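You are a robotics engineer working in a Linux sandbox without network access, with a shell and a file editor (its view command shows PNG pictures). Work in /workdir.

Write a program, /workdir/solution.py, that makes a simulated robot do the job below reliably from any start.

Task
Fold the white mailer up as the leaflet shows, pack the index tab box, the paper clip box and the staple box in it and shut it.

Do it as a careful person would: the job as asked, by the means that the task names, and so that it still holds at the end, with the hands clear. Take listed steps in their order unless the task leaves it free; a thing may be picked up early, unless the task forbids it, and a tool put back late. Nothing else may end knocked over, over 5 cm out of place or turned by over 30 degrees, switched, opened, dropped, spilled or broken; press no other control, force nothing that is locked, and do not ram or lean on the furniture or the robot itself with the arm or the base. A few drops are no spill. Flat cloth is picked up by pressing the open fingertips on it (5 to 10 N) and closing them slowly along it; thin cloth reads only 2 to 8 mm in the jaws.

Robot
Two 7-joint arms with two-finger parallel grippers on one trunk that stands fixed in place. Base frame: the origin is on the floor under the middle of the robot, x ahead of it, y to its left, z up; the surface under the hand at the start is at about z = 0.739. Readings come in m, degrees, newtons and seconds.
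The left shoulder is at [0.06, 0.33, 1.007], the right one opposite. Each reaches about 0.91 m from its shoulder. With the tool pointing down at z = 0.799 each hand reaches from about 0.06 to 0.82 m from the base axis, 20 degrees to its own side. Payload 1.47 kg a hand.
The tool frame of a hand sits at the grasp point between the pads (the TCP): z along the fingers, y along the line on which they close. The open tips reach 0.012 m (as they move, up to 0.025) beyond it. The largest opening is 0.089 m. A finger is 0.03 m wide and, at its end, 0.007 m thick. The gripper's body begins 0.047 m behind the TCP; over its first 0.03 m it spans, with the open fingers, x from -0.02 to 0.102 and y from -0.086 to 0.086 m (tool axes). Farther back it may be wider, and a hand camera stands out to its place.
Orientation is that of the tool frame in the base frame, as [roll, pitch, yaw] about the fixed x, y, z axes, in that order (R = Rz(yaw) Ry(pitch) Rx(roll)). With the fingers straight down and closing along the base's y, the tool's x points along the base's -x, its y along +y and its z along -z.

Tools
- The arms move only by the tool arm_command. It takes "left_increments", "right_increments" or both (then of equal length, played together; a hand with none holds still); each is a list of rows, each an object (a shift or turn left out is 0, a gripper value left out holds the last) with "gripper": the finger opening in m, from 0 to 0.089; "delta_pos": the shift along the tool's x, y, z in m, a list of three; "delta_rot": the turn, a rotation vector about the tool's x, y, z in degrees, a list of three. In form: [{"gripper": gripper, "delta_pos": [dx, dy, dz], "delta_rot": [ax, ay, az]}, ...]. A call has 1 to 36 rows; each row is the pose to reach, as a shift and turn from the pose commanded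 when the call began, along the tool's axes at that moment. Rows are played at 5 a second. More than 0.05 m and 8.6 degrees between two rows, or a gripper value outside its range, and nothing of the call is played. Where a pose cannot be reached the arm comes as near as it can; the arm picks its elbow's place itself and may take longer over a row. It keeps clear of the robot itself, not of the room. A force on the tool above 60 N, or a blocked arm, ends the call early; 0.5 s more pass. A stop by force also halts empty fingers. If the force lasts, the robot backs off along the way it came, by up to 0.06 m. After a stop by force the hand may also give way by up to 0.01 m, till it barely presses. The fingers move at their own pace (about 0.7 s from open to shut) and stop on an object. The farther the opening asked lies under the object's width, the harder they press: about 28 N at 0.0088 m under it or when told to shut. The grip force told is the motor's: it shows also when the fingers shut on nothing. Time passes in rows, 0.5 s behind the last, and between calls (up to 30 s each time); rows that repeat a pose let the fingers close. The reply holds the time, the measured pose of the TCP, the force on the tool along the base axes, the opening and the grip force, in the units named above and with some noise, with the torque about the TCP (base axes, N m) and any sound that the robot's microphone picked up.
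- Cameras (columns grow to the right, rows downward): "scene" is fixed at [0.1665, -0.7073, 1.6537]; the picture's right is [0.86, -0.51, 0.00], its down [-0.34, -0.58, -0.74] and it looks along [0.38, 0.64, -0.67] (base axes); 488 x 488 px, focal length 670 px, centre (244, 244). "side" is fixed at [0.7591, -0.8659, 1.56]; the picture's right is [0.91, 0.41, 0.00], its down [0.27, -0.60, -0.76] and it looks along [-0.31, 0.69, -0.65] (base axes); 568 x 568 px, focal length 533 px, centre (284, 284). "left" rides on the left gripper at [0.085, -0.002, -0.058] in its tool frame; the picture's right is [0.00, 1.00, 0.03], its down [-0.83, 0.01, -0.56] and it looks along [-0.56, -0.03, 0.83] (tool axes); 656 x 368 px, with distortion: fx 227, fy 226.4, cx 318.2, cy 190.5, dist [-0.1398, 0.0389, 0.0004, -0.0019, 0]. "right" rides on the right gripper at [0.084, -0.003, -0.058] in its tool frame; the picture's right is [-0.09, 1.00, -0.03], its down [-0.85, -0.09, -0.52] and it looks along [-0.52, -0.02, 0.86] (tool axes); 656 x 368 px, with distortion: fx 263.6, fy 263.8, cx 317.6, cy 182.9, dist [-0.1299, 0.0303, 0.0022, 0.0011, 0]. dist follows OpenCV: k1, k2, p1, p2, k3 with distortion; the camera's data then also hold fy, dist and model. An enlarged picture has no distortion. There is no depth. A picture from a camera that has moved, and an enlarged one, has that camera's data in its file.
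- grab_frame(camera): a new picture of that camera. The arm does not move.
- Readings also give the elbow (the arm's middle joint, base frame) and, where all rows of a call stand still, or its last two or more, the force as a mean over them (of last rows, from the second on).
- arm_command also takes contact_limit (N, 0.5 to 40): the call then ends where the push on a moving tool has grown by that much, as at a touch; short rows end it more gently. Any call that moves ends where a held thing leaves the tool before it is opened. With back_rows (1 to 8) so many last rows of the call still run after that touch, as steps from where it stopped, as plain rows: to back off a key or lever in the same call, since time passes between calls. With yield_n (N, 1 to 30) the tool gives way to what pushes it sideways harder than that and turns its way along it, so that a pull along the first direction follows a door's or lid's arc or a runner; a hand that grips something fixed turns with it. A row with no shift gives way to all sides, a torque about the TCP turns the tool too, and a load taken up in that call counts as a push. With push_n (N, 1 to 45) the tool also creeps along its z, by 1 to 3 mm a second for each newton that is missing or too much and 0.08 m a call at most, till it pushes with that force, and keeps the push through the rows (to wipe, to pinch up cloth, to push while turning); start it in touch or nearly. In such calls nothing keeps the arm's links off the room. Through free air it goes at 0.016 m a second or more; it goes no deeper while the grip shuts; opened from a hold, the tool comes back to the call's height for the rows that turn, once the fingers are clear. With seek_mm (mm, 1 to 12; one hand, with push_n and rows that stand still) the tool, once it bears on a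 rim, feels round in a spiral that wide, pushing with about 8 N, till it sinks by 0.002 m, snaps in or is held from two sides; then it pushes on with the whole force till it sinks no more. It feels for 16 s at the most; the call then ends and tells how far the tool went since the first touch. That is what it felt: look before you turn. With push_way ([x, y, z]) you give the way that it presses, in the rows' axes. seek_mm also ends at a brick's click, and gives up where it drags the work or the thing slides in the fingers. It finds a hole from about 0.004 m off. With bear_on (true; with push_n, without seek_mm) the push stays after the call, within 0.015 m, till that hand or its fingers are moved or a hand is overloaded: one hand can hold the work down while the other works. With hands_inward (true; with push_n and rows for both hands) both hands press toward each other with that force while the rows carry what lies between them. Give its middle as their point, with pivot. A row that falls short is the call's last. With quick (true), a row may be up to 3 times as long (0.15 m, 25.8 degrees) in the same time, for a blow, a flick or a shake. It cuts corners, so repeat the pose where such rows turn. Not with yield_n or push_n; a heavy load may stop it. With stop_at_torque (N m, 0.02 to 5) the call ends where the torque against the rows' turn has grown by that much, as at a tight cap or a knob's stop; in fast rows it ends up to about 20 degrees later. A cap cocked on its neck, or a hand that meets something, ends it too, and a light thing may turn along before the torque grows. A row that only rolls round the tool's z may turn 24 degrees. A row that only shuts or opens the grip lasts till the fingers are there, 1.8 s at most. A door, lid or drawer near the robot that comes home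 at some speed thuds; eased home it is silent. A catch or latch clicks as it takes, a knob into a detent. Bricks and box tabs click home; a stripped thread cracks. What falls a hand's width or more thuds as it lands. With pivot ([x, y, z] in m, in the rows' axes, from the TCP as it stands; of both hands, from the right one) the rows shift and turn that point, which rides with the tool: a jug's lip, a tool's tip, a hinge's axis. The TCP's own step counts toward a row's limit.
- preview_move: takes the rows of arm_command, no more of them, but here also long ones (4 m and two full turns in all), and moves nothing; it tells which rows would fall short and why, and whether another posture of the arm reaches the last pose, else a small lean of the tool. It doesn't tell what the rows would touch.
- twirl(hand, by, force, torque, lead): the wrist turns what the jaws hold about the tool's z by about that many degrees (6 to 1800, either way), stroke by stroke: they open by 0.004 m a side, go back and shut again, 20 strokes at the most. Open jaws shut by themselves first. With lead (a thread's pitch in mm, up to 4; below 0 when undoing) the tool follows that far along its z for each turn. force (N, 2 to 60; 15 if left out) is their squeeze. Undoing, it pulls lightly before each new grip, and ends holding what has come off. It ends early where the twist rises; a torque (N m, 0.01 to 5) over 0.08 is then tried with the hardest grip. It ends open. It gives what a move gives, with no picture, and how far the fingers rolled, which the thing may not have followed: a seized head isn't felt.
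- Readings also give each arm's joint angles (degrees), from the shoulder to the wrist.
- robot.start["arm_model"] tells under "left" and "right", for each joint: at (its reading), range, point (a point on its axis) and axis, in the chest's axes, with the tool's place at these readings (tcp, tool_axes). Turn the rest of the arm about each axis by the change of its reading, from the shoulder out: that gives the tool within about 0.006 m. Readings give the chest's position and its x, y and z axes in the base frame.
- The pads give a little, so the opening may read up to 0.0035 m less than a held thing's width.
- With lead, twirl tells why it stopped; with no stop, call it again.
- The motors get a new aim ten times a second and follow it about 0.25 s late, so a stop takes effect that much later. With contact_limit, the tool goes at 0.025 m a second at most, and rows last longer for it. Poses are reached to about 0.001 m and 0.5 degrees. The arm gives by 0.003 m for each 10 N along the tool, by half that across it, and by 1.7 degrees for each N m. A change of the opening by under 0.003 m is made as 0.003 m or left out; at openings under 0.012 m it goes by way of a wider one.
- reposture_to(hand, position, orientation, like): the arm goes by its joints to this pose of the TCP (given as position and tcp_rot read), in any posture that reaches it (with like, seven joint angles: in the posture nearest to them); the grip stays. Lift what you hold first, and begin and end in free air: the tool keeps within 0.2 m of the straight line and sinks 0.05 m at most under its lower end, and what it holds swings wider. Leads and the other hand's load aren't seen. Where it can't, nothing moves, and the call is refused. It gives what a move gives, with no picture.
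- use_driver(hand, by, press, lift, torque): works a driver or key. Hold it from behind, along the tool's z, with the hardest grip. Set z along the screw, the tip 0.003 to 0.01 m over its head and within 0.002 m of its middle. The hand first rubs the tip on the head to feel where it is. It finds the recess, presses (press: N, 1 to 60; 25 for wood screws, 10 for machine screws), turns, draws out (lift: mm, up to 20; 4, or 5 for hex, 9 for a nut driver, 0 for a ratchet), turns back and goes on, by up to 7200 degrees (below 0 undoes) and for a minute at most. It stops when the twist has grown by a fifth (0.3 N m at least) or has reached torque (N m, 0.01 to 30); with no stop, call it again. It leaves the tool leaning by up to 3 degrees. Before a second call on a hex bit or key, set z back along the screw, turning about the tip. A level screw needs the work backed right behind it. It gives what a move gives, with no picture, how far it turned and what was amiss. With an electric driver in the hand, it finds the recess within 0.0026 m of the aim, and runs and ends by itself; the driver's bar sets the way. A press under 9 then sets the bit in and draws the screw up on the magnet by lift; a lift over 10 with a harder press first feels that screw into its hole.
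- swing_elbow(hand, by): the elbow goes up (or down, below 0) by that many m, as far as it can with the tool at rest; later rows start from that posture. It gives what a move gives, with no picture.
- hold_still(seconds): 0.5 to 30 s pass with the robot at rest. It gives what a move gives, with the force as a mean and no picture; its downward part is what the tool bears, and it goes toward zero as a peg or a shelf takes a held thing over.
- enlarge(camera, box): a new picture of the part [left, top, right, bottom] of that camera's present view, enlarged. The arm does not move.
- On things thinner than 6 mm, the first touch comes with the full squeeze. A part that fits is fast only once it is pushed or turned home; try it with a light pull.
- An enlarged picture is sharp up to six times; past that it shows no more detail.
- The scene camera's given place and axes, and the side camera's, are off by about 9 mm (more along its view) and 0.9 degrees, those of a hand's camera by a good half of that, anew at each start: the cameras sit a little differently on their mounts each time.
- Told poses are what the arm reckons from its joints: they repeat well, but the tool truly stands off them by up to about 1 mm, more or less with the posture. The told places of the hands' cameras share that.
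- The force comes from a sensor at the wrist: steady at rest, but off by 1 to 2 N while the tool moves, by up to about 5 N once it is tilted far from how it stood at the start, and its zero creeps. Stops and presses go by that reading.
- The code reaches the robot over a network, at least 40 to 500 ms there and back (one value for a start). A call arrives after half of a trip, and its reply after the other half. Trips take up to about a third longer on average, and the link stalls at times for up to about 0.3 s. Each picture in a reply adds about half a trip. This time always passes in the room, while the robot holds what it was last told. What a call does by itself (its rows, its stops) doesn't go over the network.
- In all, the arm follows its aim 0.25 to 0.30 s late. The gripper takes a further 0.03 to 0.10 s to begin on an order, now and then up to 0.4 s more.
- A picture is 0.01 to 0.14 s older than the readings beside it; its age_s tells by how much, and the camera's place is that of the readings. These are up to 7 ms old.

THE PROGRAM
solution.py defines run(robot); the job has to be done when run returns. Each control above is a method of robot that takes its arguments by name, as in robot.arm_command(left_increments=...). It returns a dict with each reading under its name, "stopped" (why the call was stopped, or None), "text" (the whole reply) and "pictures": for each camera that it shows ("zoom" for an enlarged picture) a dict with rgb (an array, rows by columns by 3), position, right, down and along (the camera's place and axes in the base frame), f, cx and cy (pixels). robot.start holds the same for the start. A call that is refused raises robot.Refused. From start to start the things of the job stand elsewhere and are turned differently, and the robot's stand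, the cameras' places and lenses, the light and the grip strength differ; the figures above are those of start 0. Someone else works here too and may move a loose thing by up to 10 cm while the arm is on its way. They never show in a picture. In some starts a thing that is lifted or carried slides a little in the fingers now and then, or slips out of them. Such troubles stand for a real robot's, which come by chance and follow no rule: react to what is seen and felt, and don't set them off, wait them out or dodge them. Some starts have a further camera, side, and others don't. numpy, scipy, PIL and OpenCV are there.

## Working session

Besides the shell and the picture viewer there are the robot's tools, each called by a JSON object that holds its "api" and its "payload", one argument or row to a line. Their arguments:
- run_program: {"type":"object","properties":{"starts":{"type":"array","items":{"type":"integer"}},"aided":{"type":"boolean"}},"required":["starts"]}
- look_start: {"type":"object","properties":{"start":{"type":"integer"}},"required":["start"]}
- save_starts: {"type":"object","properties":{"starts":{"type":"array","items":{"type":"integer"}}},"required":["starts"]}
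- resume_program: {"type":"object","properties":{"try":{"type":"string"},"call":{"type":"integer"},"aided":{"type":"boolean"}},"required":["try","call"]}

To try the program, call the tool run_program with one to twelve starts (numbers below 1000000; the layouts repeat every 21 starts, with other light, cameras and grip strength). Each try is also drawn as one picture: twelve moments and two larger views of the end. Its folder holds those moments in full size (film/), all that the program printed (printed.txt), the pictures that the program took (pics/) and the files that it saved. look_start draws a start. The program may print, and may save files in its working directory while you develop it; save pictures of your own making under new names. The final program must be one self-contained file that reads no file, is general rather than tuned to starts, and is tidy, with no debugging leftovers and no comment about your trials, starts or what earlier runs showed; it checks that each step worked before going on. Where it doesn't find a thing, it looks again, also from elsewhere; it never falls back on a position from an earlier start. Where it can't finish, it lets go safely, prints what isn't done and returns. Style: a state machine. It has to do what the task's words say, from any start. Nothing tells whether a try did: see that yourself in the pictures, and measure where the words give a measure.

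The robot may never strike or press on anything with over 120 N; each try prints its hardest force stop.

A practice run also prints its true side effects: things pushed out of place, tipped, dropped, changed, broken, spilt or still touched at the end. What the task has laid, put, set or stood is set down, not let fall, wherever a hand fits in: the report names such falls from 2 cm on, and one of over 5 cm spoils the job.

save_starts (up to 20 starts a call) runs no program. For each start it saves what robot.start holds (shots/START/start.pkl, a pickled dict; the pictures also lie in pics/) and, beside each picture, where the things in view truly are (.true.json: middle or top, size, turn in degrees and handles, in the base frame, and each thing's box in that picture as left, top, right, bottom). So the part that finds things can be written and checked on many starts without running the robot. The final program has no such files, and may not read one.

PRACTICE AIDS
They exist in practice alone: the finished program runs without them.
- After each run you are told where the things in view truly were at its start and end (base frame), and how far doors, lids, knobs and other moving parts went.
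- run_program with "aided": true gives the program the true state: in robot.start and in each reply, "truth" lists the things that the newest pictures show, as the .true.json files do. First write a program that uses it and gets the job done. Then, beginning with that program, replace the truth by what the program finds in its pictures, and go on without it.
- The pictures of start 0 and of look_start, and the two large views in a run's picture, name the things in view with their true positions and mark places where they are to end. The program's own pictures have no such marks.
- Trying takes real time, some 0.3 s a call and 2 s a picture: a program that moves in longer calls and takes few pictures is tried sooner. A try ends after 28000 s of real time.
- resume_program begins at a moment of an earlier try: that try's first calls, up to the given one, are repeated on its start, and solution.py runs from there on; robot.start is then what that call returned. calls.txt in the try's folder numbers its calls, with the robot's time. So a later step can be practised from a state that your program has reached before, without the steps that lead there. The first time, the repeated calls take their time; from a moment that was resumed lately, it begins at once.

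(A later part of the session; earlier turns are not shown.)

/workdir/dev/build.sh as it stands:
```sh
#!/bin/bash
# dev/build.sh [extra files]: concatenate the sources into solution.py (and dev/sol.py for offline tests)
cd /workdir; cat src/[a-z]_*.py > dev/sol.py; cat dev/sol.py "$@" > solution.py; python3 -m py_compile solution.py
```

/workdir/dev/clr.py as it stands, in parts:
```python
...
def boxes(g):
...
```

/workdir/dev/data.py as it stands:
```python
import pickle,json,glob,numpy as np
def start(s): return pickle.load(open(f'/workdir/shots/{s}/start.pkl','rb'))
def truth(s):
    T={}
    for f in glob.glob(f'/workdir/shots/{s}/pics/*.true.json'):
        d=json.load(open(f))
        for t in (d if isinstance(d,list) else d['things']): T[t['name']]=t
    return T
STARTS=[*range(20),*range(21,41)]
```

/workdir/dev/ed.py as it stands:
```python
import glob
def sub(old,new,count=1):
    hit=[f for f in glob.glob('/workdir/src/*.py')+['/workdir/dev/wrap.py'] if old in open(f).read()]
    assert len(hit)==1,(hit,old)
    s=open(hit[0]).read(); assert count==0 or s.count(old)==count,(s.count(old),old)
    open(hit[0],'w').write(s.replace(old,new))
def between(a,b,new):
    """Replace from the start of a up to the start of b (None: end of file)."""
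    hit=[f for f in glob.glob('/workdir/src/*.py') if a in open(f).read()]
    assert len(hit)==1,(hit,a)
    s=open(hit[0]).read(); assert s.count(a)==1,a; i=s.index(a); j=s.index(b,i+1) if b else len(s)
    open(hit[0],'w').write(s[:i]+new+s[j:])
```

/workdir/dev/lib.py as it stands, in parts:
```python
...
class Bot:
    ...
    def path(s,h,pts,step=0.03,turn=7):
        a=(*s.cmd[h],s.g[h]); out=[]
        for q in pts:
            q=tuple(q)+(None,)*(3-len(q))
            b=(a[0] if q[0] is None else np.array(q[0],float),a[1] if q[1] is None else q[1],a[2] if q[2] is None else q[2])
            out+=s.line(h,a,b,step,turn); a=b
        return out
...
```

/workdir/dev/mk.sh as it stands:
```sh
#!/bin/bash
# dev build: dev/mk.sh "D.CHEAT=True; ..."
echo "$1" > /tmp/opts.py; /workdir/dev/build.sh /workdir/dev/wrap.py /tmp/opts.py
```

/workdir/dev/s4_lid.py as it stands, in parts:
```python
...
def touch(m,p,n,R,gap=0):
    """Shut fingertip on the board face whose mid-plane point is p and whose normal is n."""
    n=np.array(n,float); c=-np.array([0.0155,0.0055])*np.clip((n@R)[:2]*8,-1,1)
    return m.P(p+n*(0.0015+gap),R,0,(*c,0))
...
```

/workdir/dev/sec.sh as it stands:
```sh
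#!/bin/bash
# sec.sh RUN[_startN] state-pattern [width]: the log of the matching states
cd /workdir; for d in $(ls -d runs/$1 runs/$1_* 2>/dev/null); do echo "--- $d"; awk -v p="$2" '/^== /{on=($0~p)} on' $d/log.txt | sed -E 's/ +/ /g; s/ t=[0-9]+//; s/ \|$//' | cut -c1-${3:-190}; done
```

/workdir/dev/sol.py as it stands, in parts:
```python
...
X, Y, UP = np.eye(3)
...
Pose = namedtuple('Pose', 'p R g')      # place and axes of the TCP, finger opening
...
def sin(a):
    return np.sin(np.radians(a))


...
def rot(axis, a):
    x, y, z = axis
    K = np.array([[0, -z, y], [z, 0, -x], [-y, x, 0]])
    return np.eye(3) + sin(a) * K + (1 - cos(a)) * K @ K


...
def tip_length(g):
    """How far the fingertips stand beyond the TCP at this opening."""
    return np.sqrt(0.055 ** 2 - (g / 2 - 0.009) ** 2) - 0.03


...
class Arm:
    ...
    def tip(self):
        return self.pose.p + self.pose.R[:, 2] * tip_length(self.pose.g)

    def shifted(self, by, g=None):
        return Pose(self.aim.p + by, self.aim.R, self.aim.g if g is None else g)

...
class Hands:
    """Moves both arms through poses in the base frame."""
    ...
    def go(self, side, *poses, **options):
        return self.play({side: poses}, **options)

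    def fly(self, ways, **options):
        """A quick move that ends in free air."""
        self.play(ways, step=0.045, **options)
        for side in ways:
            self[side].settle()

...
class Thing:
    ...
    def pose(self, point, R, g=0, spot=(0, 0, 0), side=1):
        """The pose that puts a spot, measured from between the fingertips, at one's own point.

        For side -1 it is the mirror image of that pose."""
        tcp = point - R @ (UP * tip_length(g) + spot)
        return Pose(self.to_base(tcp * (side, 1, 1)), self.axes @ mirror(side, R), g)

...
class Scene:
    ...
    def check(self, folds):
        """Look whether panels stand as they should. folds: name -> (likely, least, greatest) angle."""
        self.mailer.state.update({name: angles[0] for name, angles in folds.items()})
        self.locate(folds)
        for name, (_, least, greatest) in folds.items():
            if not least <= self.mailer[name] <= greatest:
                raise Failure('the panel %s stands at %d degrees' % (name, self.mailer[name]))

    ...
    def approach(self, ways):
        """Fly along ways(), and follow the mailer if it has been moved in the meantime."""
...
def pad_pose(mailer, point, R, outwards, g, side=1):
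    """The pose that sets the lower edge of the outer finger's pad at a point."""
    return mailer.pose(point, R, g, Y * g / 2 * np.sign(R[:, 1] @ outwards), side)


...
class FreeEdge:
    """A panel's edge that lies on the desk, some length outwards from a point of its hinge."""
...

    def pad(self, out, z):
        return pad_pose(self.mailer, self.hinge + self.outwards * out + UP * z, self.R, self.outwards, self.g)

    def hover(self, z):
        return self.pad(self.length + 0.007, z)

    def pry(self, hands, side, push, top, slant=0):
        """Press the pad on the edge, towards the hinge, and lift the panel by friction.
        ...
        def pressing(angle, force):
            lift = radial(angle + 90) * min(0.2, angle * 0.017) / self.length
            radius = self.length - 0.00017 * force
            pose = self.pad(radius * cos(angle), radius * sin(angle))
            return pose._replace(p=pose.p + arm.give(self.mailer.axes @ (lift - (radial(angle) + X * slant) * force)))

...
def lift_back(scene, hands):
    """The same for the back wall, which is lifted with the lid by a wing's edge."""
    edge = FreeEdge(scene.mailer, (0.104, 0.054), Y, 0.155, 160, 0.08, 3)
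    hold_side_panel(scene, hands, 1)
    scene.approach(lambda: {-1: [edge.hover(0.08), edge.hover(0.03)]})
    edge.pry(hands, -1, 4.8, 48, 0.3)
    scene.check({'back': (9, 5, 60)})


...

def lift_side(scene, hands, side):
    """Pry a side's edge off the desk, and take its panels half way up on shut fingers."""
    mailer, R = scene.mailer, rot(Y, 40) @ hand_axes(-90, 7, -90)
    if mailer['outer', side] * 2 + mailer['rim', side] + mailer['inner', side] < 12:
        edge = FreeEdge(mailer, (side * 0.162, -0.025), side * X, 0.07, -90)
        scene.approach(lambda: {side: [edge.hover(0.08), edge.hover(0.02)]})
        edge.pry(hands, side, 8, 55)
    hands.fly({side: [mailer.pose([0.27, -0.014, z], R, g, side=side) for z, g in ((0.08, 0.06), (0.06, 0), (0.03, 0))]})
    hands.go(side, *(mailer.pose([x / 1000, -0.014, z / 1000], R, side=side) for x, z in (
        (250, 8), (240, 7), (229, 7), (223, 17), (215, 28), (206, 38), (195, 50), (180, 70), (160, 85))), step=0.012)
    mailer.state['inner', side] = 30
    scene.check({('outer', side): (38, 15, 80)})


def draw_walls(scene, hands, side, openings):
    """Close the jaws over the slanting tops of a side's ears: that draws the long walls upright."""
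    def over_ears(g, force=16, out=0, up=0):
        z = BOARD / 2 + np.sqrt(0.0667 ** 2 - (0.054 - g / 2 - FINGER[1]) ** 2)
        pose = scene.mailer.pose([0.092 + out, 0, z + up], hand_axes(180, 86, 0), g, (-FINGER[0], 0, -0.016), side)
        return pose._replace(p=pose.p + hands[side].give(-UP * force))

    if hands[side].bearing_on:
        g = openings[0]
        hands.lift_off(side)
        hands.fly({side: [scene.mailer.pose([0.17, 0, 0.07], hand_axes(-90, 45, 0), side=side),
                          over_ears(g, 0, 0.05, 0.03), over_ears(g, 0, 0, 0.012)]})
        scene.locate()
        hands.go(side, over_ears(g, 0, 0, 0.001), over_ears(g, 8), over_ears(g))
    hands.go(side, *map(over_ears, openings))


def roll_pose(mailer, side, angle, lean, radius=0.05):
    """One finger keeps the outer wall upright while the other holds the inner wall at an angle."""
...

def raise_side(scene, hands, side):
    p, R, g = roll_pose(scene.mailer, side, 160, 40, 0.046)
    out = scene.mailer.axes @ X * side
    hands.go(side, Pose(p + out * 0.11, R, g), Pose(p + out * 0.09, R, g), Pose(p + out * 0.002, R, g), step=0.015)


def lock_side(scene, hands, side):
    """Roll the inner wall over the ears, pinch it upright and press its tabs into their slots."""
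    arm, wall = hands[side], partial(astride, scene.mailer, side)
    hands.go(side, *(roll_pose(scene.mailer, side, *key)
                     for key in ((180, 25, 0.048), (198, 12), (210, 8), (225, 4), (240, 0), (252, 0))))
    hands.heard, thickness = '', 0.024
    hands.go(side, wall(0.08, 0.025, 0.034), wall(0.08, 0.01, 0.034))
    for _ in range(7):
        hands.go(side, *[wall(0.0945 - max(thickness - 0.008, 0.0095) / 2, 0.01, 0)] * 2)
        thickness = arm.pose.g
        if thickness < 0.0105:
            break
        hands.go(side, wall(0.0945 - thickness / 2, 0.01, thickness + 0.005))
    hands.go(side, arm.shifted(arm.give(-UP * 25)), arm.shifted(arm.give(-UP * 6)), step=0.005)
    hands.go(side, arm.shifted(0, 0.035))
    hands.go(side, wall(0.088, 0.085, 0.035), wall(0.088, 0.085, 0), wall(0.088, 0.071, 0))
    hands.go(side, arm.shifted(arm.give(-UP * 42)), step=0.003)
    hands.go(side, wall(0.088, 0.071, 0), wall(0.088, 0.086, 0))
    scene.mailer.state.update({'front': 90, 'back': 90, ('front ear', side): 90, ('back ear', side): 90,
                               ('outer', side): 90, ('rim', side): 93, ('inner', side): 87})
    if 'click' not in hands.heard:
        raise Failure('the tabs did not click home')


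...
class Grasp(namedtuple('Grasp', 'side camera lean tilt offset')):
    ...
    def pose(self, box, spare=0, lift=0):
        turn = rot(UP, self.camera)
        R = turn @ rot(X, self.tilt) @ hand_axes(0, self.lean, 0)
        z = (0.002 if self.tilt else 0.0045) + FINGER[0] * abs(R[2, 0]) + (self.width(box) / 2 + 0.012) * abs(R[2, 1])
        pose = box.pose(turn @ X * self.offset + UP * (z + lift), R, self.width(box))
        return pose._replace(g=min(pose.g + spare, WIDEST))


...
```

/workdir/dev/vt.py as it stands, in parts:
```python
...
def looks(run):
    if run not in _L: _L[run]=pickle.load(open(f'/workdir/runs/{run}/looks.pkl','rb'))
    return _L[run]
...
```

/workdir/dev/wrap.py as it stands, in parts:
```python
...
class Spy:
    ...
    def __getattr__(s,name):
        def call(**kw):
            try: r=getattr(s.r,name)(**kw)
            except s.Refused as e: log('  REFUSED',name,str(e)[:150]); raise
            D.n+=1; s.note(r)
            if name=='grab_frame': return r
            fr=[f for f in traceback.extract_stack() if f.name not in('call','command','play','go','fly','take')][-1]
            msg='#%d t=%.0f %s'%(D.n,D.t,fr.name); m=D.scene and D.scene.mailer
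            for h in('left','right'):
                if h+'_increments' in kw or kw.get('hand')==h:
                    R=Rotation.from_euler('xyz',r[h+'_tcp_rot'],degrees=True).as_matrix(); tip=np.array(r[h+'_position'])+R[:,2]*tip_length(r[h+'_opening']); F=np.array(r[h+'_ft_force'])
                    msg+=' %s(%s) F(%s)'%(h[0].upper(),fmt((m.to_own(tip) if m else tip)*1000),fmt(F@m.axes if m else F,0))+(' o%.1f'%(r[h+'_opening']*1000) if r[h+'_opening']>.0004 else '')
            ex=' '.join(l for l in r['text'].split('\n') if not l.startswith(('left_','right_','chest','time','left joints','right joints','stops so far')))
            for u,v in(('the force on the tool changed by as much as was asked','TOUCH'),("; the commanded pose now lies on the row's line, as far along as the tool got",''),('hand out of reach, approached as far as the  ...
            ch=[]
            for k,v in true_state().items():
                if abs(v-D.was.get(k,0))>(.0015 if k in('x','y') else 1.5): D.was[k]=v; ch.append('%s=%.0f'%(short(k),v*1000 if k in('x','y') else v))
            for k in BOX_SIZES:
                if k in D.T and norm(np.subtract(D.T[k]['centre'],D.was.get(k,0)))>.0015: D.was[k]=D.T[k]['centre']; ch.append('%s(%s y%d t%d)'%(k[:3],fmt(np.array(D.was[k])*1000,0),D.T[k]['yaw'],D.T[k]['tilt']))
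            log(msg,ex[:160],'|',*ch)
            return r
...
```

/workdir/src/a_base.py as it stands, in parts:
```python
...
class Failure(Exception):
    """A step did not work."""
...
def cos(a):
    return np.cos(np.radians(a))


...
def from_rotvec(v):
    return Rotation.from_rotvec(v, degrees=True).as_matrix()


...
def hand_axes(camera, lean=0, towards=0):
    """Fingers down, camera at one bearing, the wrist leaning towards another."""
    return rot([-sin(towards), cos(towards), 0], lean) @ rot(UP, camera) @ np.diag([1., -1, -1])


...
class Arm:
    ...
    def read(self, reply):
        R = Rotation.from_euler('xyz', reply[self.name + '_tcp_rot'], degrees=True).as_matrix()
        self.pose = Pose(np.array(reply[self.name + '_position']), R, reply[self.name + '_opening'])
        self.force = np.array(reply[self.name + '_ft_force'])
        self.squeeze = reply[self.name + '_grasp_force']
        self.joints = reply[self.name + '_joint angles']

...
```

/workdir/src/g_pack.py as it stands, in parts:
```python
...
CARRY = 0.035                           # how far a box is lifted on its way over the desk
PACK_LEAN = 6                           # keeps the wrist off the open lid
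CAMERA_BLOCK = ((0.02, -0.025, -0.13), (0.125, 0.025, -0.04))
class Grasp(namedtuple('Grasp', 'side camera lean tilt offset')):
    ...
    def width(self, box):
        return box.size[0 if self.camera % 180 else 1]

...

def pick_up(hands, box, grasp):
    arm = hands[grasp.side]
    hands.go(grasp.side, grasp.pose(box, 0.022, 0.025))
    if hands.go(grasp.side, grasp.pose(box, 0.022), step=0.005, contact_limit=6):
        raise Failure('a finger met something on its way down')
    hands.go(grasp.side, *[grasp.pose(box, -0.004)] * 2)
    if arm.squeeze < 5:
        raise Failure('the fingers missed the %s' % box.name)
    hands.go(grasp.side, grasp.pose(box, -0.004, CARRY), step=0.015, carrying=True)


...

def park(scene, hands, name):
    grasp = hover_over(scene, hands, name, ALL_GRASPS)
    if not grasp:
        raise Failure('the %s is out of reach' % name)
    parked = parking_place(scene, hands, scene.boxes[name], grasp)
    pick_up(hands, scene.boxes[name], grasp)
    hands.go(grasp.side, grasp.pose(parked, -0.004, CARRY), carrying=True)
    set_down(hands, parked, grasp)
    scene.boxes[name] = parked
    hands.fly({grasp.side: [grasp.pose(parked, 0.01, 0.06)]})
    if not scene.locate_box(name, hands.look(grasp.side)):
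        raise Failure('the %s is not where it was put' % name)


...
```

View /workdir/runs/062_start12/film.png

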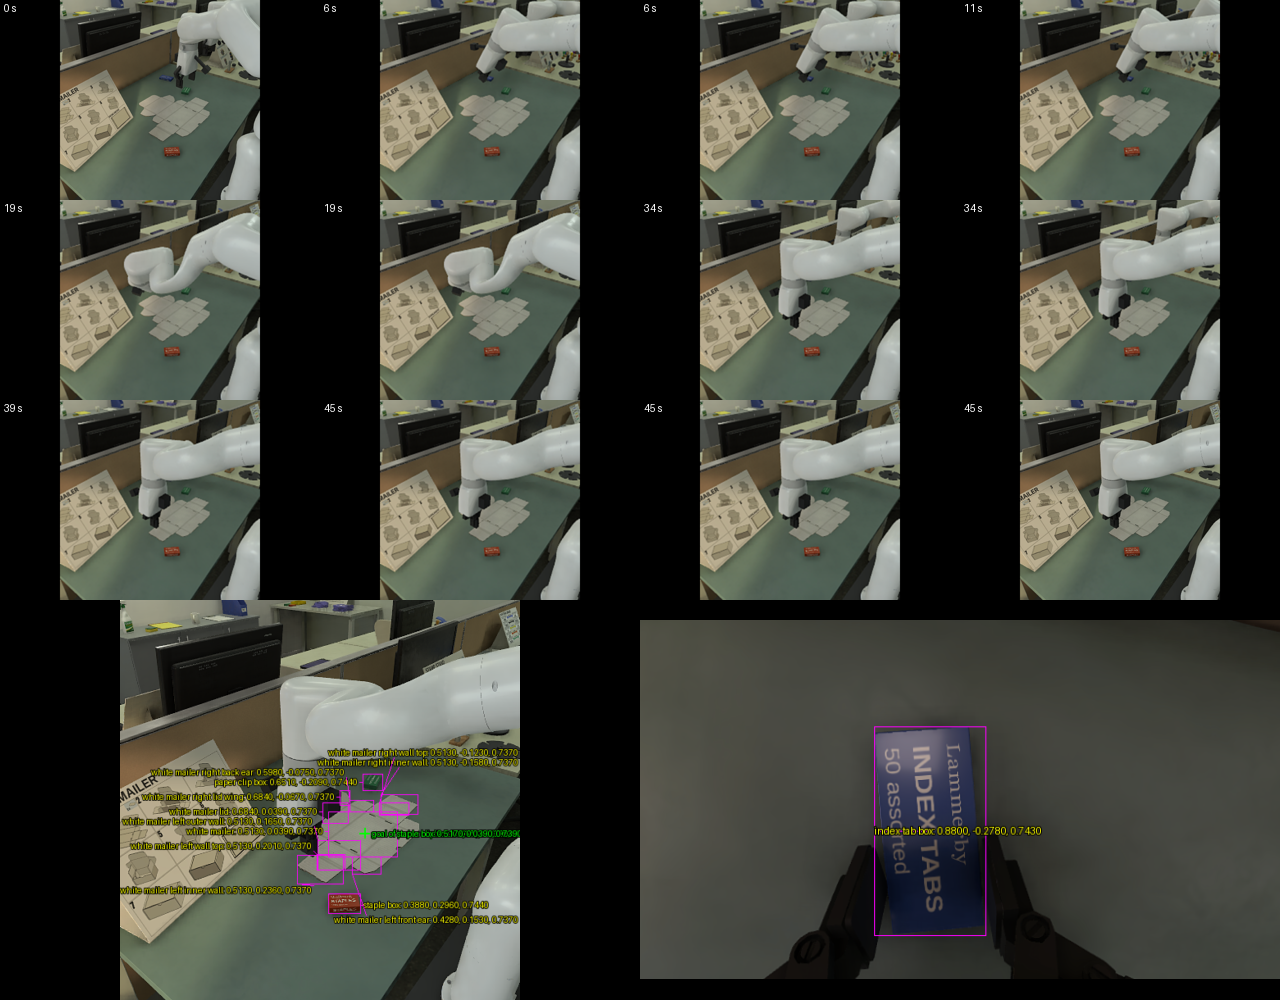

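```bash
cd /workdir
cat > solution.py <<'EOF'
def run(robot):
    def g(*v):
        r=robot.arm_command(right_increments=[dict(gripper=x/1000) for x in v]); return r
    for t in (55,54,53,52,51,50,49,48,46,44,0):
        g(59); r=g(t,t)
        print(t,round(r['right_opening']*1000,1),r['right_grasp_force'],r['right_ft_force'],'crack' in r['text'],r['stopped'])
        if 'crack' in r['text']: break
EOF
dev/sec.sh 062_start1 'fold the back' 150 | tail -12; dev/sec.sh 062_start3 'lock the first' 150 | sed -n 8,18p;  dev/sec.sh 062_start9 'lock the first' 150 | sed -n 12,19p
```

```text
--- runs/062_start1
== fold the back wall call 112
#113 sweep_wall R(111.7 217.0 12.1) F(-1 0 0)
#114 sweep_wall R(20.4 17.9 31.3) F(-0 1 -0) | x=551 w+=-0 lid=8
#115 sweep_wall R(9.4 17.5 3.4) F(0 8 18)
#116 sweep_wall R(112.0 111.8 125.0) F(-1 0 0)
#117 sweep_wall R(113.3 111.9 225.1) F(-1 0 0)
#118 fold_back R(-30.6 -134.1 119.8) F(-1 0 -0)
 look15 0.85 err(0.8 -0.7 0.8) 
 CHECK FAILED the panel back stands at 6 degrees
 check back=7 lid=7 err(0.8 -0.7 0.8) 
#163 feel_desk L(208.5 -24.7 2.3) F(-0 -0 1) o60.0
#164 feel_desk L(208.9 -24.8 2.1) F(-0 2 4) o60.4
#165 pry L(200.1 -25.6 1.7) F(3 1 3) o60.8
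#166 pry L(199.5 -25.7 2.0) F(8 0 2) o61.6
#167 pry L(199.5 -25.7 1.9) F(8 1 3) o61.6
#168 pry L(199.5 -25.7 2.4) F(8 -1 -0) o61.6
#169 pry L(197.1 -25.8 18.4) F(8 -0 2) o61.6 | i+=7 r+=7
#170 pry L(193.9 -25.6 28.3) F(8 -1 2) o61.6 | i+=12 r+=11
#171 pry L(171.2 -25.5 57.7) F(5 1 4) o61.2 | i+=41 r+=14
#172 pry L(211.3 -25.1 59.1) F(-0 0 -0) o60.0 | i+=17 r+=2
#173 lift_side L(270.0 -13.6 30.1) F(-0 -0 0)
#152 pry L(199.3 -25.4 1.8) F(8 1 4) o62.3
#153 pry L(199.5 -25.4 2.3) F(8 -0 0) o62.1
#154 pry L(197.4 -25.3 17.2) F(8 1 2) o62.3 | r+=6 i+=7
#155 pry L(193.6 -25.2 28.9) F(8 1 2) o62.3 | r+=11 i+=12
#156 pry L(171.1 -25.4 57.2) F(5 2 5) o62.1 | r+=14 i+=41
#157 pry L(210.6 -25.7 59.0) F(-0 0 -0) o60.0 | r+=2 i+=17
#158 lift_side L(269.5 -14.1 29.9) F(-0 0 0)
#159 lift_side L(160.8 -13.9 85.2) F(1 1 0) | x=579 o-=3 o+=15 r+=15 i+=64
```

{"api": "resume_program", "payload": {
  "try": "062_start12",
  "call": 22
}}

```text
start 12: the program ran to its end; ended at 56 s after 12 calls; force stops 0; side effects: kit cards broken; the hand isn't clear of kit cards; picture: runs/063_start12/film.png
truly, at the start (base frame, m): white mailer middle [0.513, 0.039, 0.737], turned -90.0 degrees; index tab box middle [0.878, -0.277, 0.743], turned -166.0 degrees; white mailer inside top [0.517, 0.039, 0.739], turned -90.0 degrees; paper clip box middle [0.651, -0.209, 0.744], turned 108.0 degrees; staple box middle [0.388, 0.296, 0.744], turned -135.0 degrees; white mailer left front ear middle [0.428, 0.153, 0.737], turned to -0.0 degrees (shut 90.0, open 0.0); white mailer left outer wall middle [0.513, 0.165, 0.737], turned to -0.0 degrees (shut 90.0, open 0.0); white mailer left wall top middle [0.513, 0.201, 0.737], turned to 0.0 degrees (shut 90.0, open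 0.0); white mailer front wall middle [0.427, 0.039, 0.737], turned to 0.0 degrees (shut 90.0, open 0.0); white mailer left inner wall middle [0.513, 0.236, 0.737], turned to 0.0 degrees (shut 90.0, open 0.0); white mailer right inner wall middle [0.513, -0.158, 0.737], turned to 0.0 degrees (shut 90.0, open 0.0); white mailer left back ear middle [0.598, 0.152, 0.737], turned to 0.0 degrees (shut 90.0, open 0.0); white mailer right wall top middle [0.513, -0.123, 0.737], turned to 0.0 degrees (shut 90.0, open 0.0); white mailer back wall middle [0.599, 0.039, 0.737], turned to -0.0 degrees (shut 90.0, open 0.0); white mailer right front ear middle [0.428, -0.075, 0.737], turned to -0.0 degrees (shut 90.0, open 0.0); white mailer right outer wall middle [0.513, -0.087, 0.737], turned to -0.0 degrees (shut 90.0, open 0.0)
truly, at the end (base frame, m): white mailer middle [0.513, 0.039, 0.737], turned -90.0 degrees; index tab box middle [0.88, -0.278, 0.743], turned -166.0 degrees; white mailer inside top [0.517, 0.039, 0.739], turned -90.0 degrees; paper clip box middle [0.651, -0.209, 0.744], turned 108.0 degrees; staple box middle [0.388, 0.296, 0.744], turned -135.0 degrees; white mailer right lid wing middle [0.684, -0.067, 0.737], turned to 0.0 degrees (shut 90.0, open 0.0); white mailer right back ear middle [0.598, -0.075, 0.737], turned to 0.0 degrees (shut 90.0, open 0.0); white mailer tuck flap middle [0.765, 0.039, 0.737], turned to -0.0 degrees (shut 90.0, open 0.0); white mailer left inner wall middle [0.513, 0.236, 0.737], turned to 0.0 degrees (shut 90.0, open 0.0); white mailer right inner wall middle [0.513, -0.158, 0.737], turned to 0.0 degrees (shut 90.0, open 0.0); white mailer lid middle [0.684, 0.039, 0.737], turned to -0.0 degrees (shut 90.0, open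 0.0); white mailer left wall top middle [0.513, 0.201, 0.737], turned to 0.0 degrees (shut 90.0, open 0.0); white mailer right wall top middle [0.513, -0.123, 0.737], turned to 0.0 degrees (shut 90.0, open 0.0); white mailer left front ear middle [0.428, 0.153, 0.737], turned to -0.0 degrees (shut 90.0, open 0.0); window monitor middle [1.187, -0.09, 0.86], turned 93.0 degrees; white mailer left outer wall middle [0.513, 0.165, 0.737], turned to -0.0 degrees (shut 90.0, open 0.0)
truly, parts that move: white mailer left front ear turns from 90 (shut) to 0 (open) degrees: -0 at the start, -0 to -0 on the way, -0 at the end; white mailer left outer wall turns from 90 (shut) to 0 (open) degrees: -0 at the start, -0 to -0 on the way, -0 at the end; white mailer left wall top turns from 90 (shut) to 0 (open) degrees: 0 at the start, 0 to 0 on the way, 0 at the end; white mailer front wall turns from 90 (shut) to 0 (open) degrees: 0 at the start, 0 to 0 on the way, 0 at the end; white mailer left inner wall turns from 90 (shut) to 0 (open) degrees: 0 at the start, 0 to 0 on the way, 0 at the end; white mailer right inner wall turns from 90 (shut) to 0 (open) degrees: 0 at the start, 0 to 0 on the way, 0 at the end; white mailer left back ear turns from 90 (shut) to 0 (open) degrees: 0 at the start, 0 to 0 on the way, 0 at the end; white mailer right wall top turns from 90 (shut) to 0 (open) degrees: 0 at the start, 0 to 0 on the way, 0 at the end
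55 55.2 0.1 [-0.1, 0.0, 0.1] False None
54 54.1 0.1 [0.0, -0.1, -0.3] False None
53 53.6 1.0 [0.0, -0.1, 0.2] False None
52 52.8 3.1 [0.0, 0.1, 0.2] False None
51 52.5 4.1 [-0.3, -0.3, 0.2] False None
50 49.9 0.0 [-0.2, -0.4, -0.5] True stopped in row 2 (right hand): the held thing left the tool; the commanded pose is now the measured one
```

```bash
cd /workdir && cat > solution.py <<'EOF'
def run(robot):
    def g(*v):
        r=robot.arm_command(right_increments=[dict(gripper=x/1000) for x in v]); return r
    w=round(robot.start['right_opening']*1000)-22
    for t in (1,0,-1,-2,-3,-4,-5,-6,-8,-10,-w):
        g(w+5); r=g(w+t,w+t)
        print(w+t,round(r['right_opening']*1000,1),r['right_grasp_force'],'crack' in r['text'],end='; ')
        if 'crack' in r['text']: break
EOF
python3 - <<'EOF'
import sys; sys.path.insert(0,'/workdir/dev')
from vt import *
for r in '062_start3','062_start1','059_start16','062_start9': print(looks(r)[3]['T']['index tab box']['size'])
L=looks('062_start12')[-1]; p,R,g=L['views'][0][2][1]; print(R)
EOF
```

```text
[0.088, 0.049, 0.017]
[0.095, 0.053, 0.016]
[0.093, 0.052, 0.017]
[0.086, 0.048, 0.017]
[[ 0.83  0.24  0.5 ]
 [ 0.2  -0.97  0.12]
 [ 0.51  0.   -0.86]]
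```

{"api": "resume_program", "payload": {
  "try": "062_start3",
  "call": 22
}}

```text
start 3: the program ran to its end; ended at 69 s after 22 calls; force stops 0; side effects: kit cards broken; kit cards is still touched; picture: runs/064_start3/film.png
truly, at the start (base frame, m): white mailer middle [0.615, -0.018, 0.738], turned 111.0 degrees; index tab box middle [0.648, -0.339, 0.745], turned -50.0 degrees; white mailer inside top [0.611, -0.019, 0.74], turned 111.0 degrees; paper clip box middle [0.497, 0.319, 0.745], turned -104.0 degrees; staple box middle [0.574, -0.254, 0.744], turned 93.0 degrees; white mailer left lid wing middle [0.493, -0.178, 0.738], turned to 0.0 degrees (shut 90.0, open 0.0); white mailer left back ear middle [0.576, -0.154, 0.738], turned to 0.0 degrees (shut 90.0, open 0.0); white mailer left inner wall middle [0.685, -0.202, 0.738], turned to 0.0 degrees (shut 90.0, open 0.0); white mailer left wall top middle [0.673, -0.169, 0.738], turned to 0.0 degrees (shut 90.0, open 0.0); white mailer left outer wall middle [0.66, -0.135, 0.738], turned to -0.0 degrees (shut 90.0, open 0.0); white mailer lid middle [0.455, -0.079, 0.738], turned to -0.0 degrees (shut 90.0, open 0.0); white mailer tuck flap middle [0.379, -0.108, 0.738], turned to -0.0 degrees (shut 90.0, open 0.0); white mailer back wall middle [0.534, -0.049, 0.738], turned to -0.0 degrees (shut 90.0, open 0.0); white mailer right lid wing middle [0.417, 0.02, 0.738], turned to 0.0 degrees (shut 90.0, open 0.0); white mailer right back ear middle [0.495, 0.058, 0.738], turned to 0.0 degrees (shut 90.0, open 0.0); white mailer left front ear middle [0.735, -0.094, 0.738], turned to -0.0 degrees (shut 90.0, open 0.0)
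truly, at the end (base frame, m): white mailer middle [0.615, -0.018, 0.738], turned 111.0 degrees; index tab box middle [0.647, -0.34, 0.745], turned -50.0 degrees; white mailer inside top [0.611, -0.019, 0.74], turned 111.0 degrees; paper clip box middle [0.497, 0.319, 0.745], turned -104.0 degrees; staple box middle [0.574, -0.254, 0.744], turned 93.0 degrees; white mailer left inner wall middle [0.685, -0.202, 0.738], turned to 0.0 degrees (shut 90.0, open 0.0); white mailer left wall top middle [0.673, -0.169, 0.738], turned to 0.0 degrees (shut 90.0, open 0.0); white mailer left back ear middle [0.576, -0.154, 0.738], turned to 0.0 degrees (shut 90.0, open 0.0); white mailer left outer wall middle [0.66, -0.135, 0.738], turned to -0.0 degrees (shut 90.0, open 0.0); white mailer left lid wing middle [0.493, -0.178, 0.738], turned to 0.0 degrees (shut 90.0, open 0.0); white mailer left front ear middle [0.735, -0.094, 0.738], turned to -0.0 degrees (shut 90.0, open 0.0); white mailer back wall middle [0.534, -0.049, 0.738], turned to -0.0 degrees (shut 90.0, open 0.0); white mailer lid middle [0.455, -0.079, 0.738], turned to -0.0 degrees (shut 90.0, open 0.0); white mailer tuck flap middle [0.379, -0.108, 0.738], turned to -0.0 degrees (shut 90.0, open 0.0); white mailer front wall middle [0.696, 0.013, 0.738], turned to 0.0 degrees (shut 90.0, open 0.0); white mailer right inner wall middle [0.545, 0.166, 0.738], turned to 0.0 degrees (shut 90.0, open 0.0)
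truly, parts that move: white mailer left lid wing turns from 90 (shut) to 0 (open) degrees: 0 at the start, 0 to 0 on the way, 0 at the end; white mailer left back ear turns from 90 (shut) to 0 (open) degrees: 0 at the start, 0 to 0 on the way, 0 at the end; white mailer left inner wall turns from 90 (shut) to 0 (open) degrees: 0 at the start, 0 to 0 on the way, 0 at the end; white mailer left wall top turns from 90 (shut) to 0 (open) degrees: 0 at the start, 0 to 0 on the way, 0 at the end; white mailer left outer wall turns from 90 (shut) to 0 (open) degrees: -0 at the start, -0 to -0 on the way, -0 at the end; white mailer lid turns from 90 (shut) to 0 (open) degrees: -0 at the start, -0 to -0 on the way, -0 at the end; white mailer tuck flap turns from 90 (shut) to 0 (open) degrees: -0 at the start, -0 to -0 on the way, -0 at the end; white mailer back wall turns from 90 (shut) to 0 (open) degrees: -0 at the start, -0 to -0 on the way, -0 at the end
49 48.8 0.0 False; 48 48.8 1.5 False; 47 48.4 4.4 False; 46 48.4 4.8 False; 45 48.0 7.4 False; 44 48.0 10.8 False; 43 48.0 13.4 False; 42 48.0 15.5 False; 40 46.4 16.8 False; 38 44.8 17.8 False; 0 43.6 26.0 True;
```

```bash
cd /workdir && cat > solution.py <<'EOF'
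import numpy as np
from scipy.spatial.transform import Rotation
def run(robot):
    R=Rotation.from_euler('xyz',robot.start['right_tcp_rot'],degrees=True).as_matrix()
    def g(*v):
        r=robot.arm_command(right_increments=[dict(gripper=x/1000) for x in v]); return r
    for dz in (4,-2,-2):
        g(62); r=robot.arm_command(right_increments=[dict(delta_pos=(np.array([0,0,dz/1000])@R).tolist())]*2); print('\nz',r['right_position'])
        for t in (53,52,51,50,49,48):
            g(59); r=g(t,t)
            print(t,round(r['right_opening']*1000,1),r['right_grasp_force'],'crack' in r['text'],end='; ')
            if 'crack' in r['text']: robot.enlarge(camera='right',box=[200,150,440,368]); return
EOF
```

```text
(no output)
```

{"api": "resume_program", "payload": {
  "try": "062_start12",
  "call": 22
}}

```text
start 12: the program ran to its end; ended at 57 s after 13 calls; force stops 0; side effects: kit cards broken; the hand isn't clear of kit cards; picture: runs/065_start12/film.png
truly, at the start (base frame, m): white mailer middle [0.513, 0.039, 0.737], turned -90.0 degrees; index tab box middle [0.878, -0.277, 0.743], turned -166.0 degrees; white mailer inside top [0.517, 0.039, 0.739], turned -90.0 degrees; paper clip box middle [0.651, -0.209, 0.744], turned 108.0 degrees; staple box middle [0.388, 0.296, 0.744], turned -135.0 degrees; white mailer left front ear middle [0.428, 0.153, 0.737], turned to -0.0 degrees (shut 90.0, open 0.0); white mailer left outer wall middle [0.513, 0.165, 0.737], turned to -0.0 degrees (shut 90.0, open 0.0); white mailer left wall top middle [0.513, 0.201, 0.737], turned to 0.0 degrees (shut 90.0, open 0.0); white mailer front wall middle [0.427, 0.039, 0.737], turned to 0.0 degrees (shut 90.0, open 0.0); white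 mailer left inner wall middle [0.513, 0.236, 0.737], turned to 0.0 degrees (shut 90.0, open 0.0); white mailer right inner wall middle [0.513, -0.158, 0.737], turned to 0.0 degrees (shut 90.0, open 0.0); white mailer left back ear middle [0.598, 0.152, 0.737], turned to 0.0 degrees (shut 90.0, open 0.0); white mailer right wall top middle [0.513, -0.123, 0.737], turned to 0.0 degrees (shut 90.0, open 0.0); white mailer back wall middle [0.599, 0.039, 0.737], turned to -0.0 degrees (shut 90.0, open 0.0); white mailer right front ear middle [0.428, -0.075, 0.737], turned to -0.0 degrees (shut 90.0, open 0.0); white mailer right outer wall middle [0.513, -0.087, 0.737], turned to -0.0 degrees (shut 90.0, open 0.0)
truly, at the end (base frame, m): white mailer middle [0.513, 0.039, 0.737], turned -90.0 degrees; index tab box middle [0.88, -0.277, 0.743], turned -166.0 degrees; white mailer inside top [0.517, 0.039, 0.739], turned -90.0 degrees; paper clip box middle [0.651, -0.209, 0.744], turned 108.0 degrees; staple box middle [0.388, 0.296, 0.744], turned -135.0 degrees; white mailer right lid wing middle [0.684, -0.067, 0.737], turned to 0.0 degrees (shut 90.0, open 0.0); white mailer right back ear middle [0.598, -0.075, 0.737], turned to 0.0 degrees (shut 90.0, open 0.0); white mailer tuck flap middle [0.765, 0.039, 0.737], turned to -0.0 degrees (shut 90.0, open 0.0); white mailer left inner wall middle [0.513, 0.236, 0.737], turned to 0.0 degrees (shut 90.0, open 0.0); white mailer right inner wall middle [0.513, -0.158, 0.737], turned to 0.0 degrees (shut 90.0, open 0.0); white mailer lid middle [0.684, 0.039, 0.737], turned to -0.0 degrees (shut 90.0, open 0.0); white mailer left wall top middle [0.513, 0.201, 0.737], turned to 0.0 degrees (shut 90.0, open 0.0);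 white mailer right wall top middle [0.513, -0.123, 0.737], turned to 0.0 degrees (shut 90.0, open 0.0); white mailer left front ear middle [0.428, 0.153, 0.737], turned to -0.0 degrees (shut 90.0, open 0.0); window monitor middle [1.187, -0.09, 0.86], turned 93.0 degrees; white mailer left outer wall middle [0.513, 0.165, 0.737], turned to -0.0 degrees (shut 90.0, open 0.0)
truly, parts that move: white mailer left front ear turns from 90 (shut) to 0 (open) degrees: -0 at the start, -0 to -0 on the way, -0 at the end; white mailer left outer wall turns from 90 (shut) to 0 (open) degrees: -0 at the start, -0 to -0 on the way, -0 at the end; white mailer left wall top turns from 90 (shut) to 0 (open) degrees: 0 at the start, 0 to 0 on the way, 0 at the end; white mailer front wall turns from 90 (shut) to 0 (open) degrees: 0 at the start, 0 to 0 on the way, 0 at the end; white mailer left inner wall turns from 90 (shut) to 0 (open) degrees: 0 at the start, 0 to 0 on the way, 0 at the end; white mailer right inner wall turns from 90 (shut) to 0 (open) degrees: 0 at the start, 0 to 0 on the way, 0 at the end; white mailer left back ear turns from 90 (shut) to 0 (open) degrees: 0 at the start, 0 to 0 on the way, 0 at the end; white mailer right wall top turns from 90 (shut) to 0 (open) degrees: 0 at the start, 0 to 0 on the way, 0 at the end

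z [0.8523, -0.2845, 0.7676]
53 53.6 0.9 False; 52 52.8 3.4 False; 51 52.5 4.2 False; 50 50.4 1.4 False; 49 48.8 0.0 True;
```

```bash
cd /workdir && ls runs/065_start12/pics | tail -3; python3 -c "
import cv2,glob
f=sorted(glob.glob('/workdir/runs/065_start12/pics/*zoom*.png'))[-1]; a=cv2.imread(f); print(a.shape); a=cv2.resize(a,(640,int(640*a.shape[0]/a.shape[1]))); cv2.imwrite('/tmp/m.png',(255*(a/a.max())**0.6).astype('uint8'))"
```

```text
045_zoom.json
045_zoom.png
(373, 656, 3)
```

View /tmp/m.png

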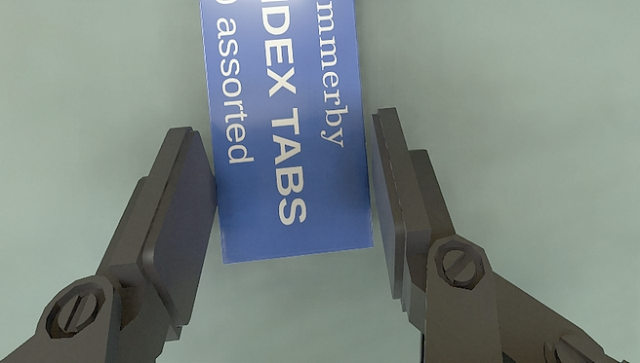

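```bash
cd /workdir && dev/build.sh && cp dev/sol.py solution.py && cat >> solution.py <<'EOF'
def run(robot):
    H=Hands(robot); a=H[-1]; R0=a.aim.R; p0=a.tip(); w=.049
    for lean,off,up in (0,0,.005),(15,0,0),(30,0,0),(30,.02,0),(-30,-.02,0),(-30,-.02,.003),(-45,-.02,0):
        R=R0@rot(Y,-lean); tip=np.r_[(p0+R0[:,0]*off)[:2],.7365+.0045+.0155*abs(sin(lean))+up]; P=Pose(tip-R[:,2]*tip_length(w),R,.06)
        H.go(-1,a.shifted(0,.06)); H.fly({-1:[a.shifted(UP*.02),P._replace(p=P.p+UP*.02),P]}); print('\n',lean,off,up,end=': ')
        for t in (47,45,44,43):
            H.go(-1,P._replace(g=.054)); H.go(-1,*[P._replace(g=t/1000)]*2)
            print(round(a.pose.g*1000,1),a.squeeze,end='; ')
            if 'crack' in H.heard: print('CRACK'); return
EOF
```

```text
(no output)
```

{"api": "resume_program", "payload": {
  "try": "062_start3",
  "call": 22
}}

```text
start 3: the program ran to its end; ended at 129 s after 70 calls; force stops 0; side effects: kit cards is still touched; picture: runs/066_start3/film.png
truly, at the start (base frame, m): white mailer middle [0.615, -0.018, 0.738], turned 111.0 degrees; index tab box middle [0.648, -0.339, 0.745], turned -50.0 degrees; white mailer inside top [0.611, -0.019, 0.74], turned 111.0 degrees; paper clip box middle [0.497, 0.319, 0.745], turned -104.0 degrees; staple box middle [0.574, -0.254, 0.744], turned 93.0 degrees; white mailer left lid wing middle [0.493, -0.178, 0.738], turned to 0.0 degrees (shut 90.0, open 0.0); white mailer left back ear middle [0.576, -0.154, 0.738], turned to 0.0 degrees (shut 90.0, open 0.0); white mailer left inner wall middle [0.685, -0.202, 0.738], turned to 0.0 degrees (shut 90.0, open 0.0); white mailer left wall top middle [0.673, -0.169, 0.738], turned to 0.0 degrees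 (shut 90.0, open 0.0); white mailer left outer wall middle [0.66, -0.135, 0.738], turned to -0.0 degrees (shut 90.0, open 0.0); white mailer lid middle [0.455, -0.079, 0.738], turned to -0.0 degrees (shut 90.0, open 0.0); white mailer tuck flap middle [0.379, -0.108, 0.738], turned to -0.0 degrees (shut 90.0, open 0.0); white mailer back wall middle [0.534, -0.049, 0.738], turned to -0.0 degrees (shut 90.0, open 0.0); white mailer right lid wing middle [0.417, 0.02, 0.738], turned to 0.0 degrees (shut 90.0, open 0.0); white mailer right back ear middle [0.495, 0.058, 0.738], turned to 0.0 degrees (shut 90.0, open 0.0); white mailer left front ear middle [0.735, -0.094, 0.738], turned to -0.0 degrees (shut 90.0, open 0.0)
truly, at the end (base frame, m): white mailer middle [0.615, -0.018, 0.738], turned 111.0 degrees; index tab box middle [0.647, -0.339, 0.745], turned -51.0 degrees; white mailer inside top [0.611, -0.019, 0.74], turned 111.0 degrees; paper clip box middle [0.497, 0.319, 0.745], turned -104.0 degrees; staple box middle [0.574, -0.254, 0.744], turned 93.0 degrees; white mailer left inner wall middle [0.685, -0.202, 0.738], turned to 0.0 degrees (shut 90.0, open 0.0); white mailer left wall top middle [0.673, -0.169, 0.738], turned to 0.0 degrees (shut 90.0, open 0.0); white mailer left back ear middle [0.576, -0.154, 0.738], turned to 0.0 degrees (shut 90.0, open 0.0); white mailer left outer wall middle [0.66, -0.135, 0.738], turned to -0.0 degrees (shut 90.0, open 0.0); white mailer left lid wing middle [0.493, -0.178, 0.738], turned to 0.0 degrees (shut 90.0, open 0.0); white mailer left front ear middle [0.735, -0.094, 0.738], turned to -0.0 degrees (shut 90.0, open 0.0); white mailer back wall middle [0.534, -0.049, 0.738], turned to -0.0 degrees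 (shut 90.0, open 0.0); white mailer lid middle [0.455, -0.079, 0.738], turned to -0.0 degrees (shut 90.0, open 0.0); white mailer tuck flap middle [0.379, -0.108, 0.738], turned to -0.0 degrees (shut 90.0, open 0.0); white mailer front wall middle [0.696, 0.013, 0.738], turned to 0.0 degrees (shut 90.0, open 0.0); white mailer right lid wing middle [0.417, 0.02, 0.738], turned to 0.0 degrees (shut 90.0, open 0.0)
truly, parts that move: white mailer left lid wing turns from 90 (shut) to 0 (open) degrees: 0 at the start, 0 to 0 on the way, 0 at the end; white mailer left back ear turns from 90 (shut) to 0 (open) degrees: 0 at the start, 0 to 0 on the way, 0 at the end; white mailer left inner wall turns from 90 (shut) to 0 (open) degrees: 0 at the start, 0 to 0 on the way, 0 at the end; white mailer left wall top turns from 90 (shut) to 0 (open) degrees: 0 at the start, 0 to 0 on the way, 0 at the end; white mailer left outer wall turns from 90 (shut) to 0 (open) degrees: -0 at the start, -0 to -0 on the way, -0 at the end; white mailer lid turns from 90 (shut) to 0 (open) degrees: -0 at the start, -0 to -0 on the way, -0 at the end; white mailer tuck flap turns from 90 (shut) to 0 (open) degrees: -0 at the start, -0 to -0 on the way, -0 at the end; white mailer back wall turns from 90 (shut) to 0 (open) degrees: -0 at the start, -0 to -0 on the way, -0 at the end

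 0 0 0.005: 48.4 3.7; 48.4 8.1; 48.0 11.2; 48.0 13.0; 
 15 0 0: 48.8 3.0; 48.4 8.1; 48.0 10.7; 48.0 13.5; 
 30 0 0: 48.4 2.8; 48.0 8.0; 48.0 10.8; 48.0 13.2; 
 30 0.02 0: 48.4 3.5; 48.4 7.6; 48.0 10.3; 48.0 13.6; 
 -30 -0.02 0: 48.4 3.1; 48.4 7.8; 48.0 10.9; 48.0 12.9; 
 -30 -0.02 0.003: 48.4 3.3; 48.4 8.4; 48.0 10.4; 48.0 13.2; 
 -45 -0.02 0: 48.8 2.8; 48.4 7.8; 48.0 10.6; 48.0 13.7;
```

```bash
cd /workdir
cat > /tmp/e.py <<'EOF'
from ed import *
sub("""    def pad(self, out, z):
        return pad_pose(self.mailer, self.hinge + self.outwards * out + UP * z, self.R, self.outwards, self.g)
""",'''    def pad(self, out, z, angle=0):
        """The pad's lower edge keeps in line with the edge of the panel, which stands at an angle."""
        axis = np.cross(self.R[:, 0], rot(np.cross(self.outwards, UP), angle) @ self.R[:, 0])
        R = from_rotvec(np.degrees(axis)) @ self.R
        return pad_pose(self.mailer, self.hinge + self.outwards * out + UP * z, R, self.outwards, self.g)
''')
sub("pose = self.pad(radius * cos(angle), radius * sin(angle))","pose = self.pad(radius * cos(angle), radius * sin(angle), angle)")
sub("scene.check({'back': (9, 5, 60)})","scene.check({'back': (13, 9, 60)})")
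between("def lift_side(scene","def draw_walls",'''def lift_side(scene, hands, side):
    """Pry a side's edge off the desk."""
    edge = FreeEdge(scene.mailer, (side * 0.162, -0.025), side * X, 0.07, -90)
    scene.approach(lambda: {side: [edge.hover(0.08), edge.hover(0.02)]})
    edge.pry(hands, side, 8, 55)
    scene.check({('inner', side): (19, 11, 70)})


''')
between("def raise_side(scene","def lock_side",'''def raise_side(scene, hands, side):
    """Take a side up on shut fingers; they open on the way, so that one stands the outer wall up."""
    mailer, R = scene.mailer, rot(Y, 40) @ hand_axes(-90, 7, -90)
    hands.fly({side: [mailer.pose([0.27, -0.014, z], R, g, side=side) for z, g in ((0.08, 0.06), (0.06, 0), (0.03, 0))]})
    end, out = roll_pose(mailer, side, 160, 40, 0.046), mailer.axes @ X * side
    hands.go(side, *(mailer.pose([x / 1000, -0.014, z / 1000], R, side=side) for x, z in (
        (250, 8), (240, 7), (229, 7), (222, 19), (212, 39), (198, 58), (180, 74), (160, 85))),
        *(end._replace(p=end.p + out * by) for by in (0.105, 0.09, 0.002)), step=0.014)
    mailer.state.update({('rim', side): 16, ('inner', side): 40})
    scene.check({('outer', side): (95, 75, 115)})


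''')
# gentle grip
between("def pick_up(hands","def park(",'''def pick_up(scene, hands, name, grasp):
    """Take a box. The jaws close in small steps, for a firm grip would crush it."""
    arm, box = hands[grasp.side], scene.boxes[name]
    hands.fly({grasp.side: [grasp.pose(box, 0.022, 0.022)]})
    if hands.go(grasp.side, grasp.pose(box, 0.022), step=0.005, contact_limit=6):
        raise Failure('a finger met something on its way down')
    for spare in np.arange(0.0015, -0.006, -0.001):
        touched = arm.squeeze > 0.6
        hands.go(grasp.side, *(grasp.pose(box, spare + more) for more in (0.006, 0, 0)))
        if touched:
            break
    if arm.squeeze < 1.5:
        raise Failure('the fingers missed the %s' % name)
    box.state['scale'] *= (arm.aim.g - GRIP) / grasp.width(box)
    hands.go(grasp.side, grasp.pose(box, GRIP, CARRY), step=0.015, carrying=True)


def set_down(hands, box, grasp):
    """Lower the box till it bears on what is under it, and open the fingers."""
    arm = hands[grasp.side]
    hands.go(grasp.side, grasp.pose(box, GRIP, 0.007), step=0.015, carrying=True)
    hands.go(grasp.side, grasp.pose(box, GRIP, -0.005), step=0.0015, carrying=True, contact_limit=3)
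    hands.go(grasp.side, arm.shifted(0, grasp.width(box) + 0.01))


''')
s=open('/workdir/src/g_pack.py').read().replace('-0.004','GRIP').replace('pick_up(hands, scene.boxes[name], grasp)','pick_up(scene, hands, name, grasp)').replace('pick_up(hands, box, grasp)','pick_up(scene, hands, name, grasp)')
s=s.replace("PACK_LEAN = 6 ","GRIP = -0.002                           # the opening less the width of a held box\nPACK_LEAN = 6 ")
open('/workdir/src/g_pack.py','w').write(s)
sub("""(' o%.1f'%(r[h+'_opening']*1000) if r[h+'_opening']>.0004 else '')""","""(' o%.1f'%(r[h+'_opening']*1000)+('/%.0f'%r[h+'_grasp_force'] if r[h+'_grasp_force']>.5 else '') if r[h+'_opening']>.0004 else '')""")
EOF
PYTHONPATH=dev python3 /tmp/e.py && grep '^== lift the back' runs/062_start1/log.txt; dev/mk.sh "D.CHEAT=True; D.ONCE=True; D.RESUME=('062_start1','lift the back wall')"
```

```text
== lift the back wall call 89 t=149
```

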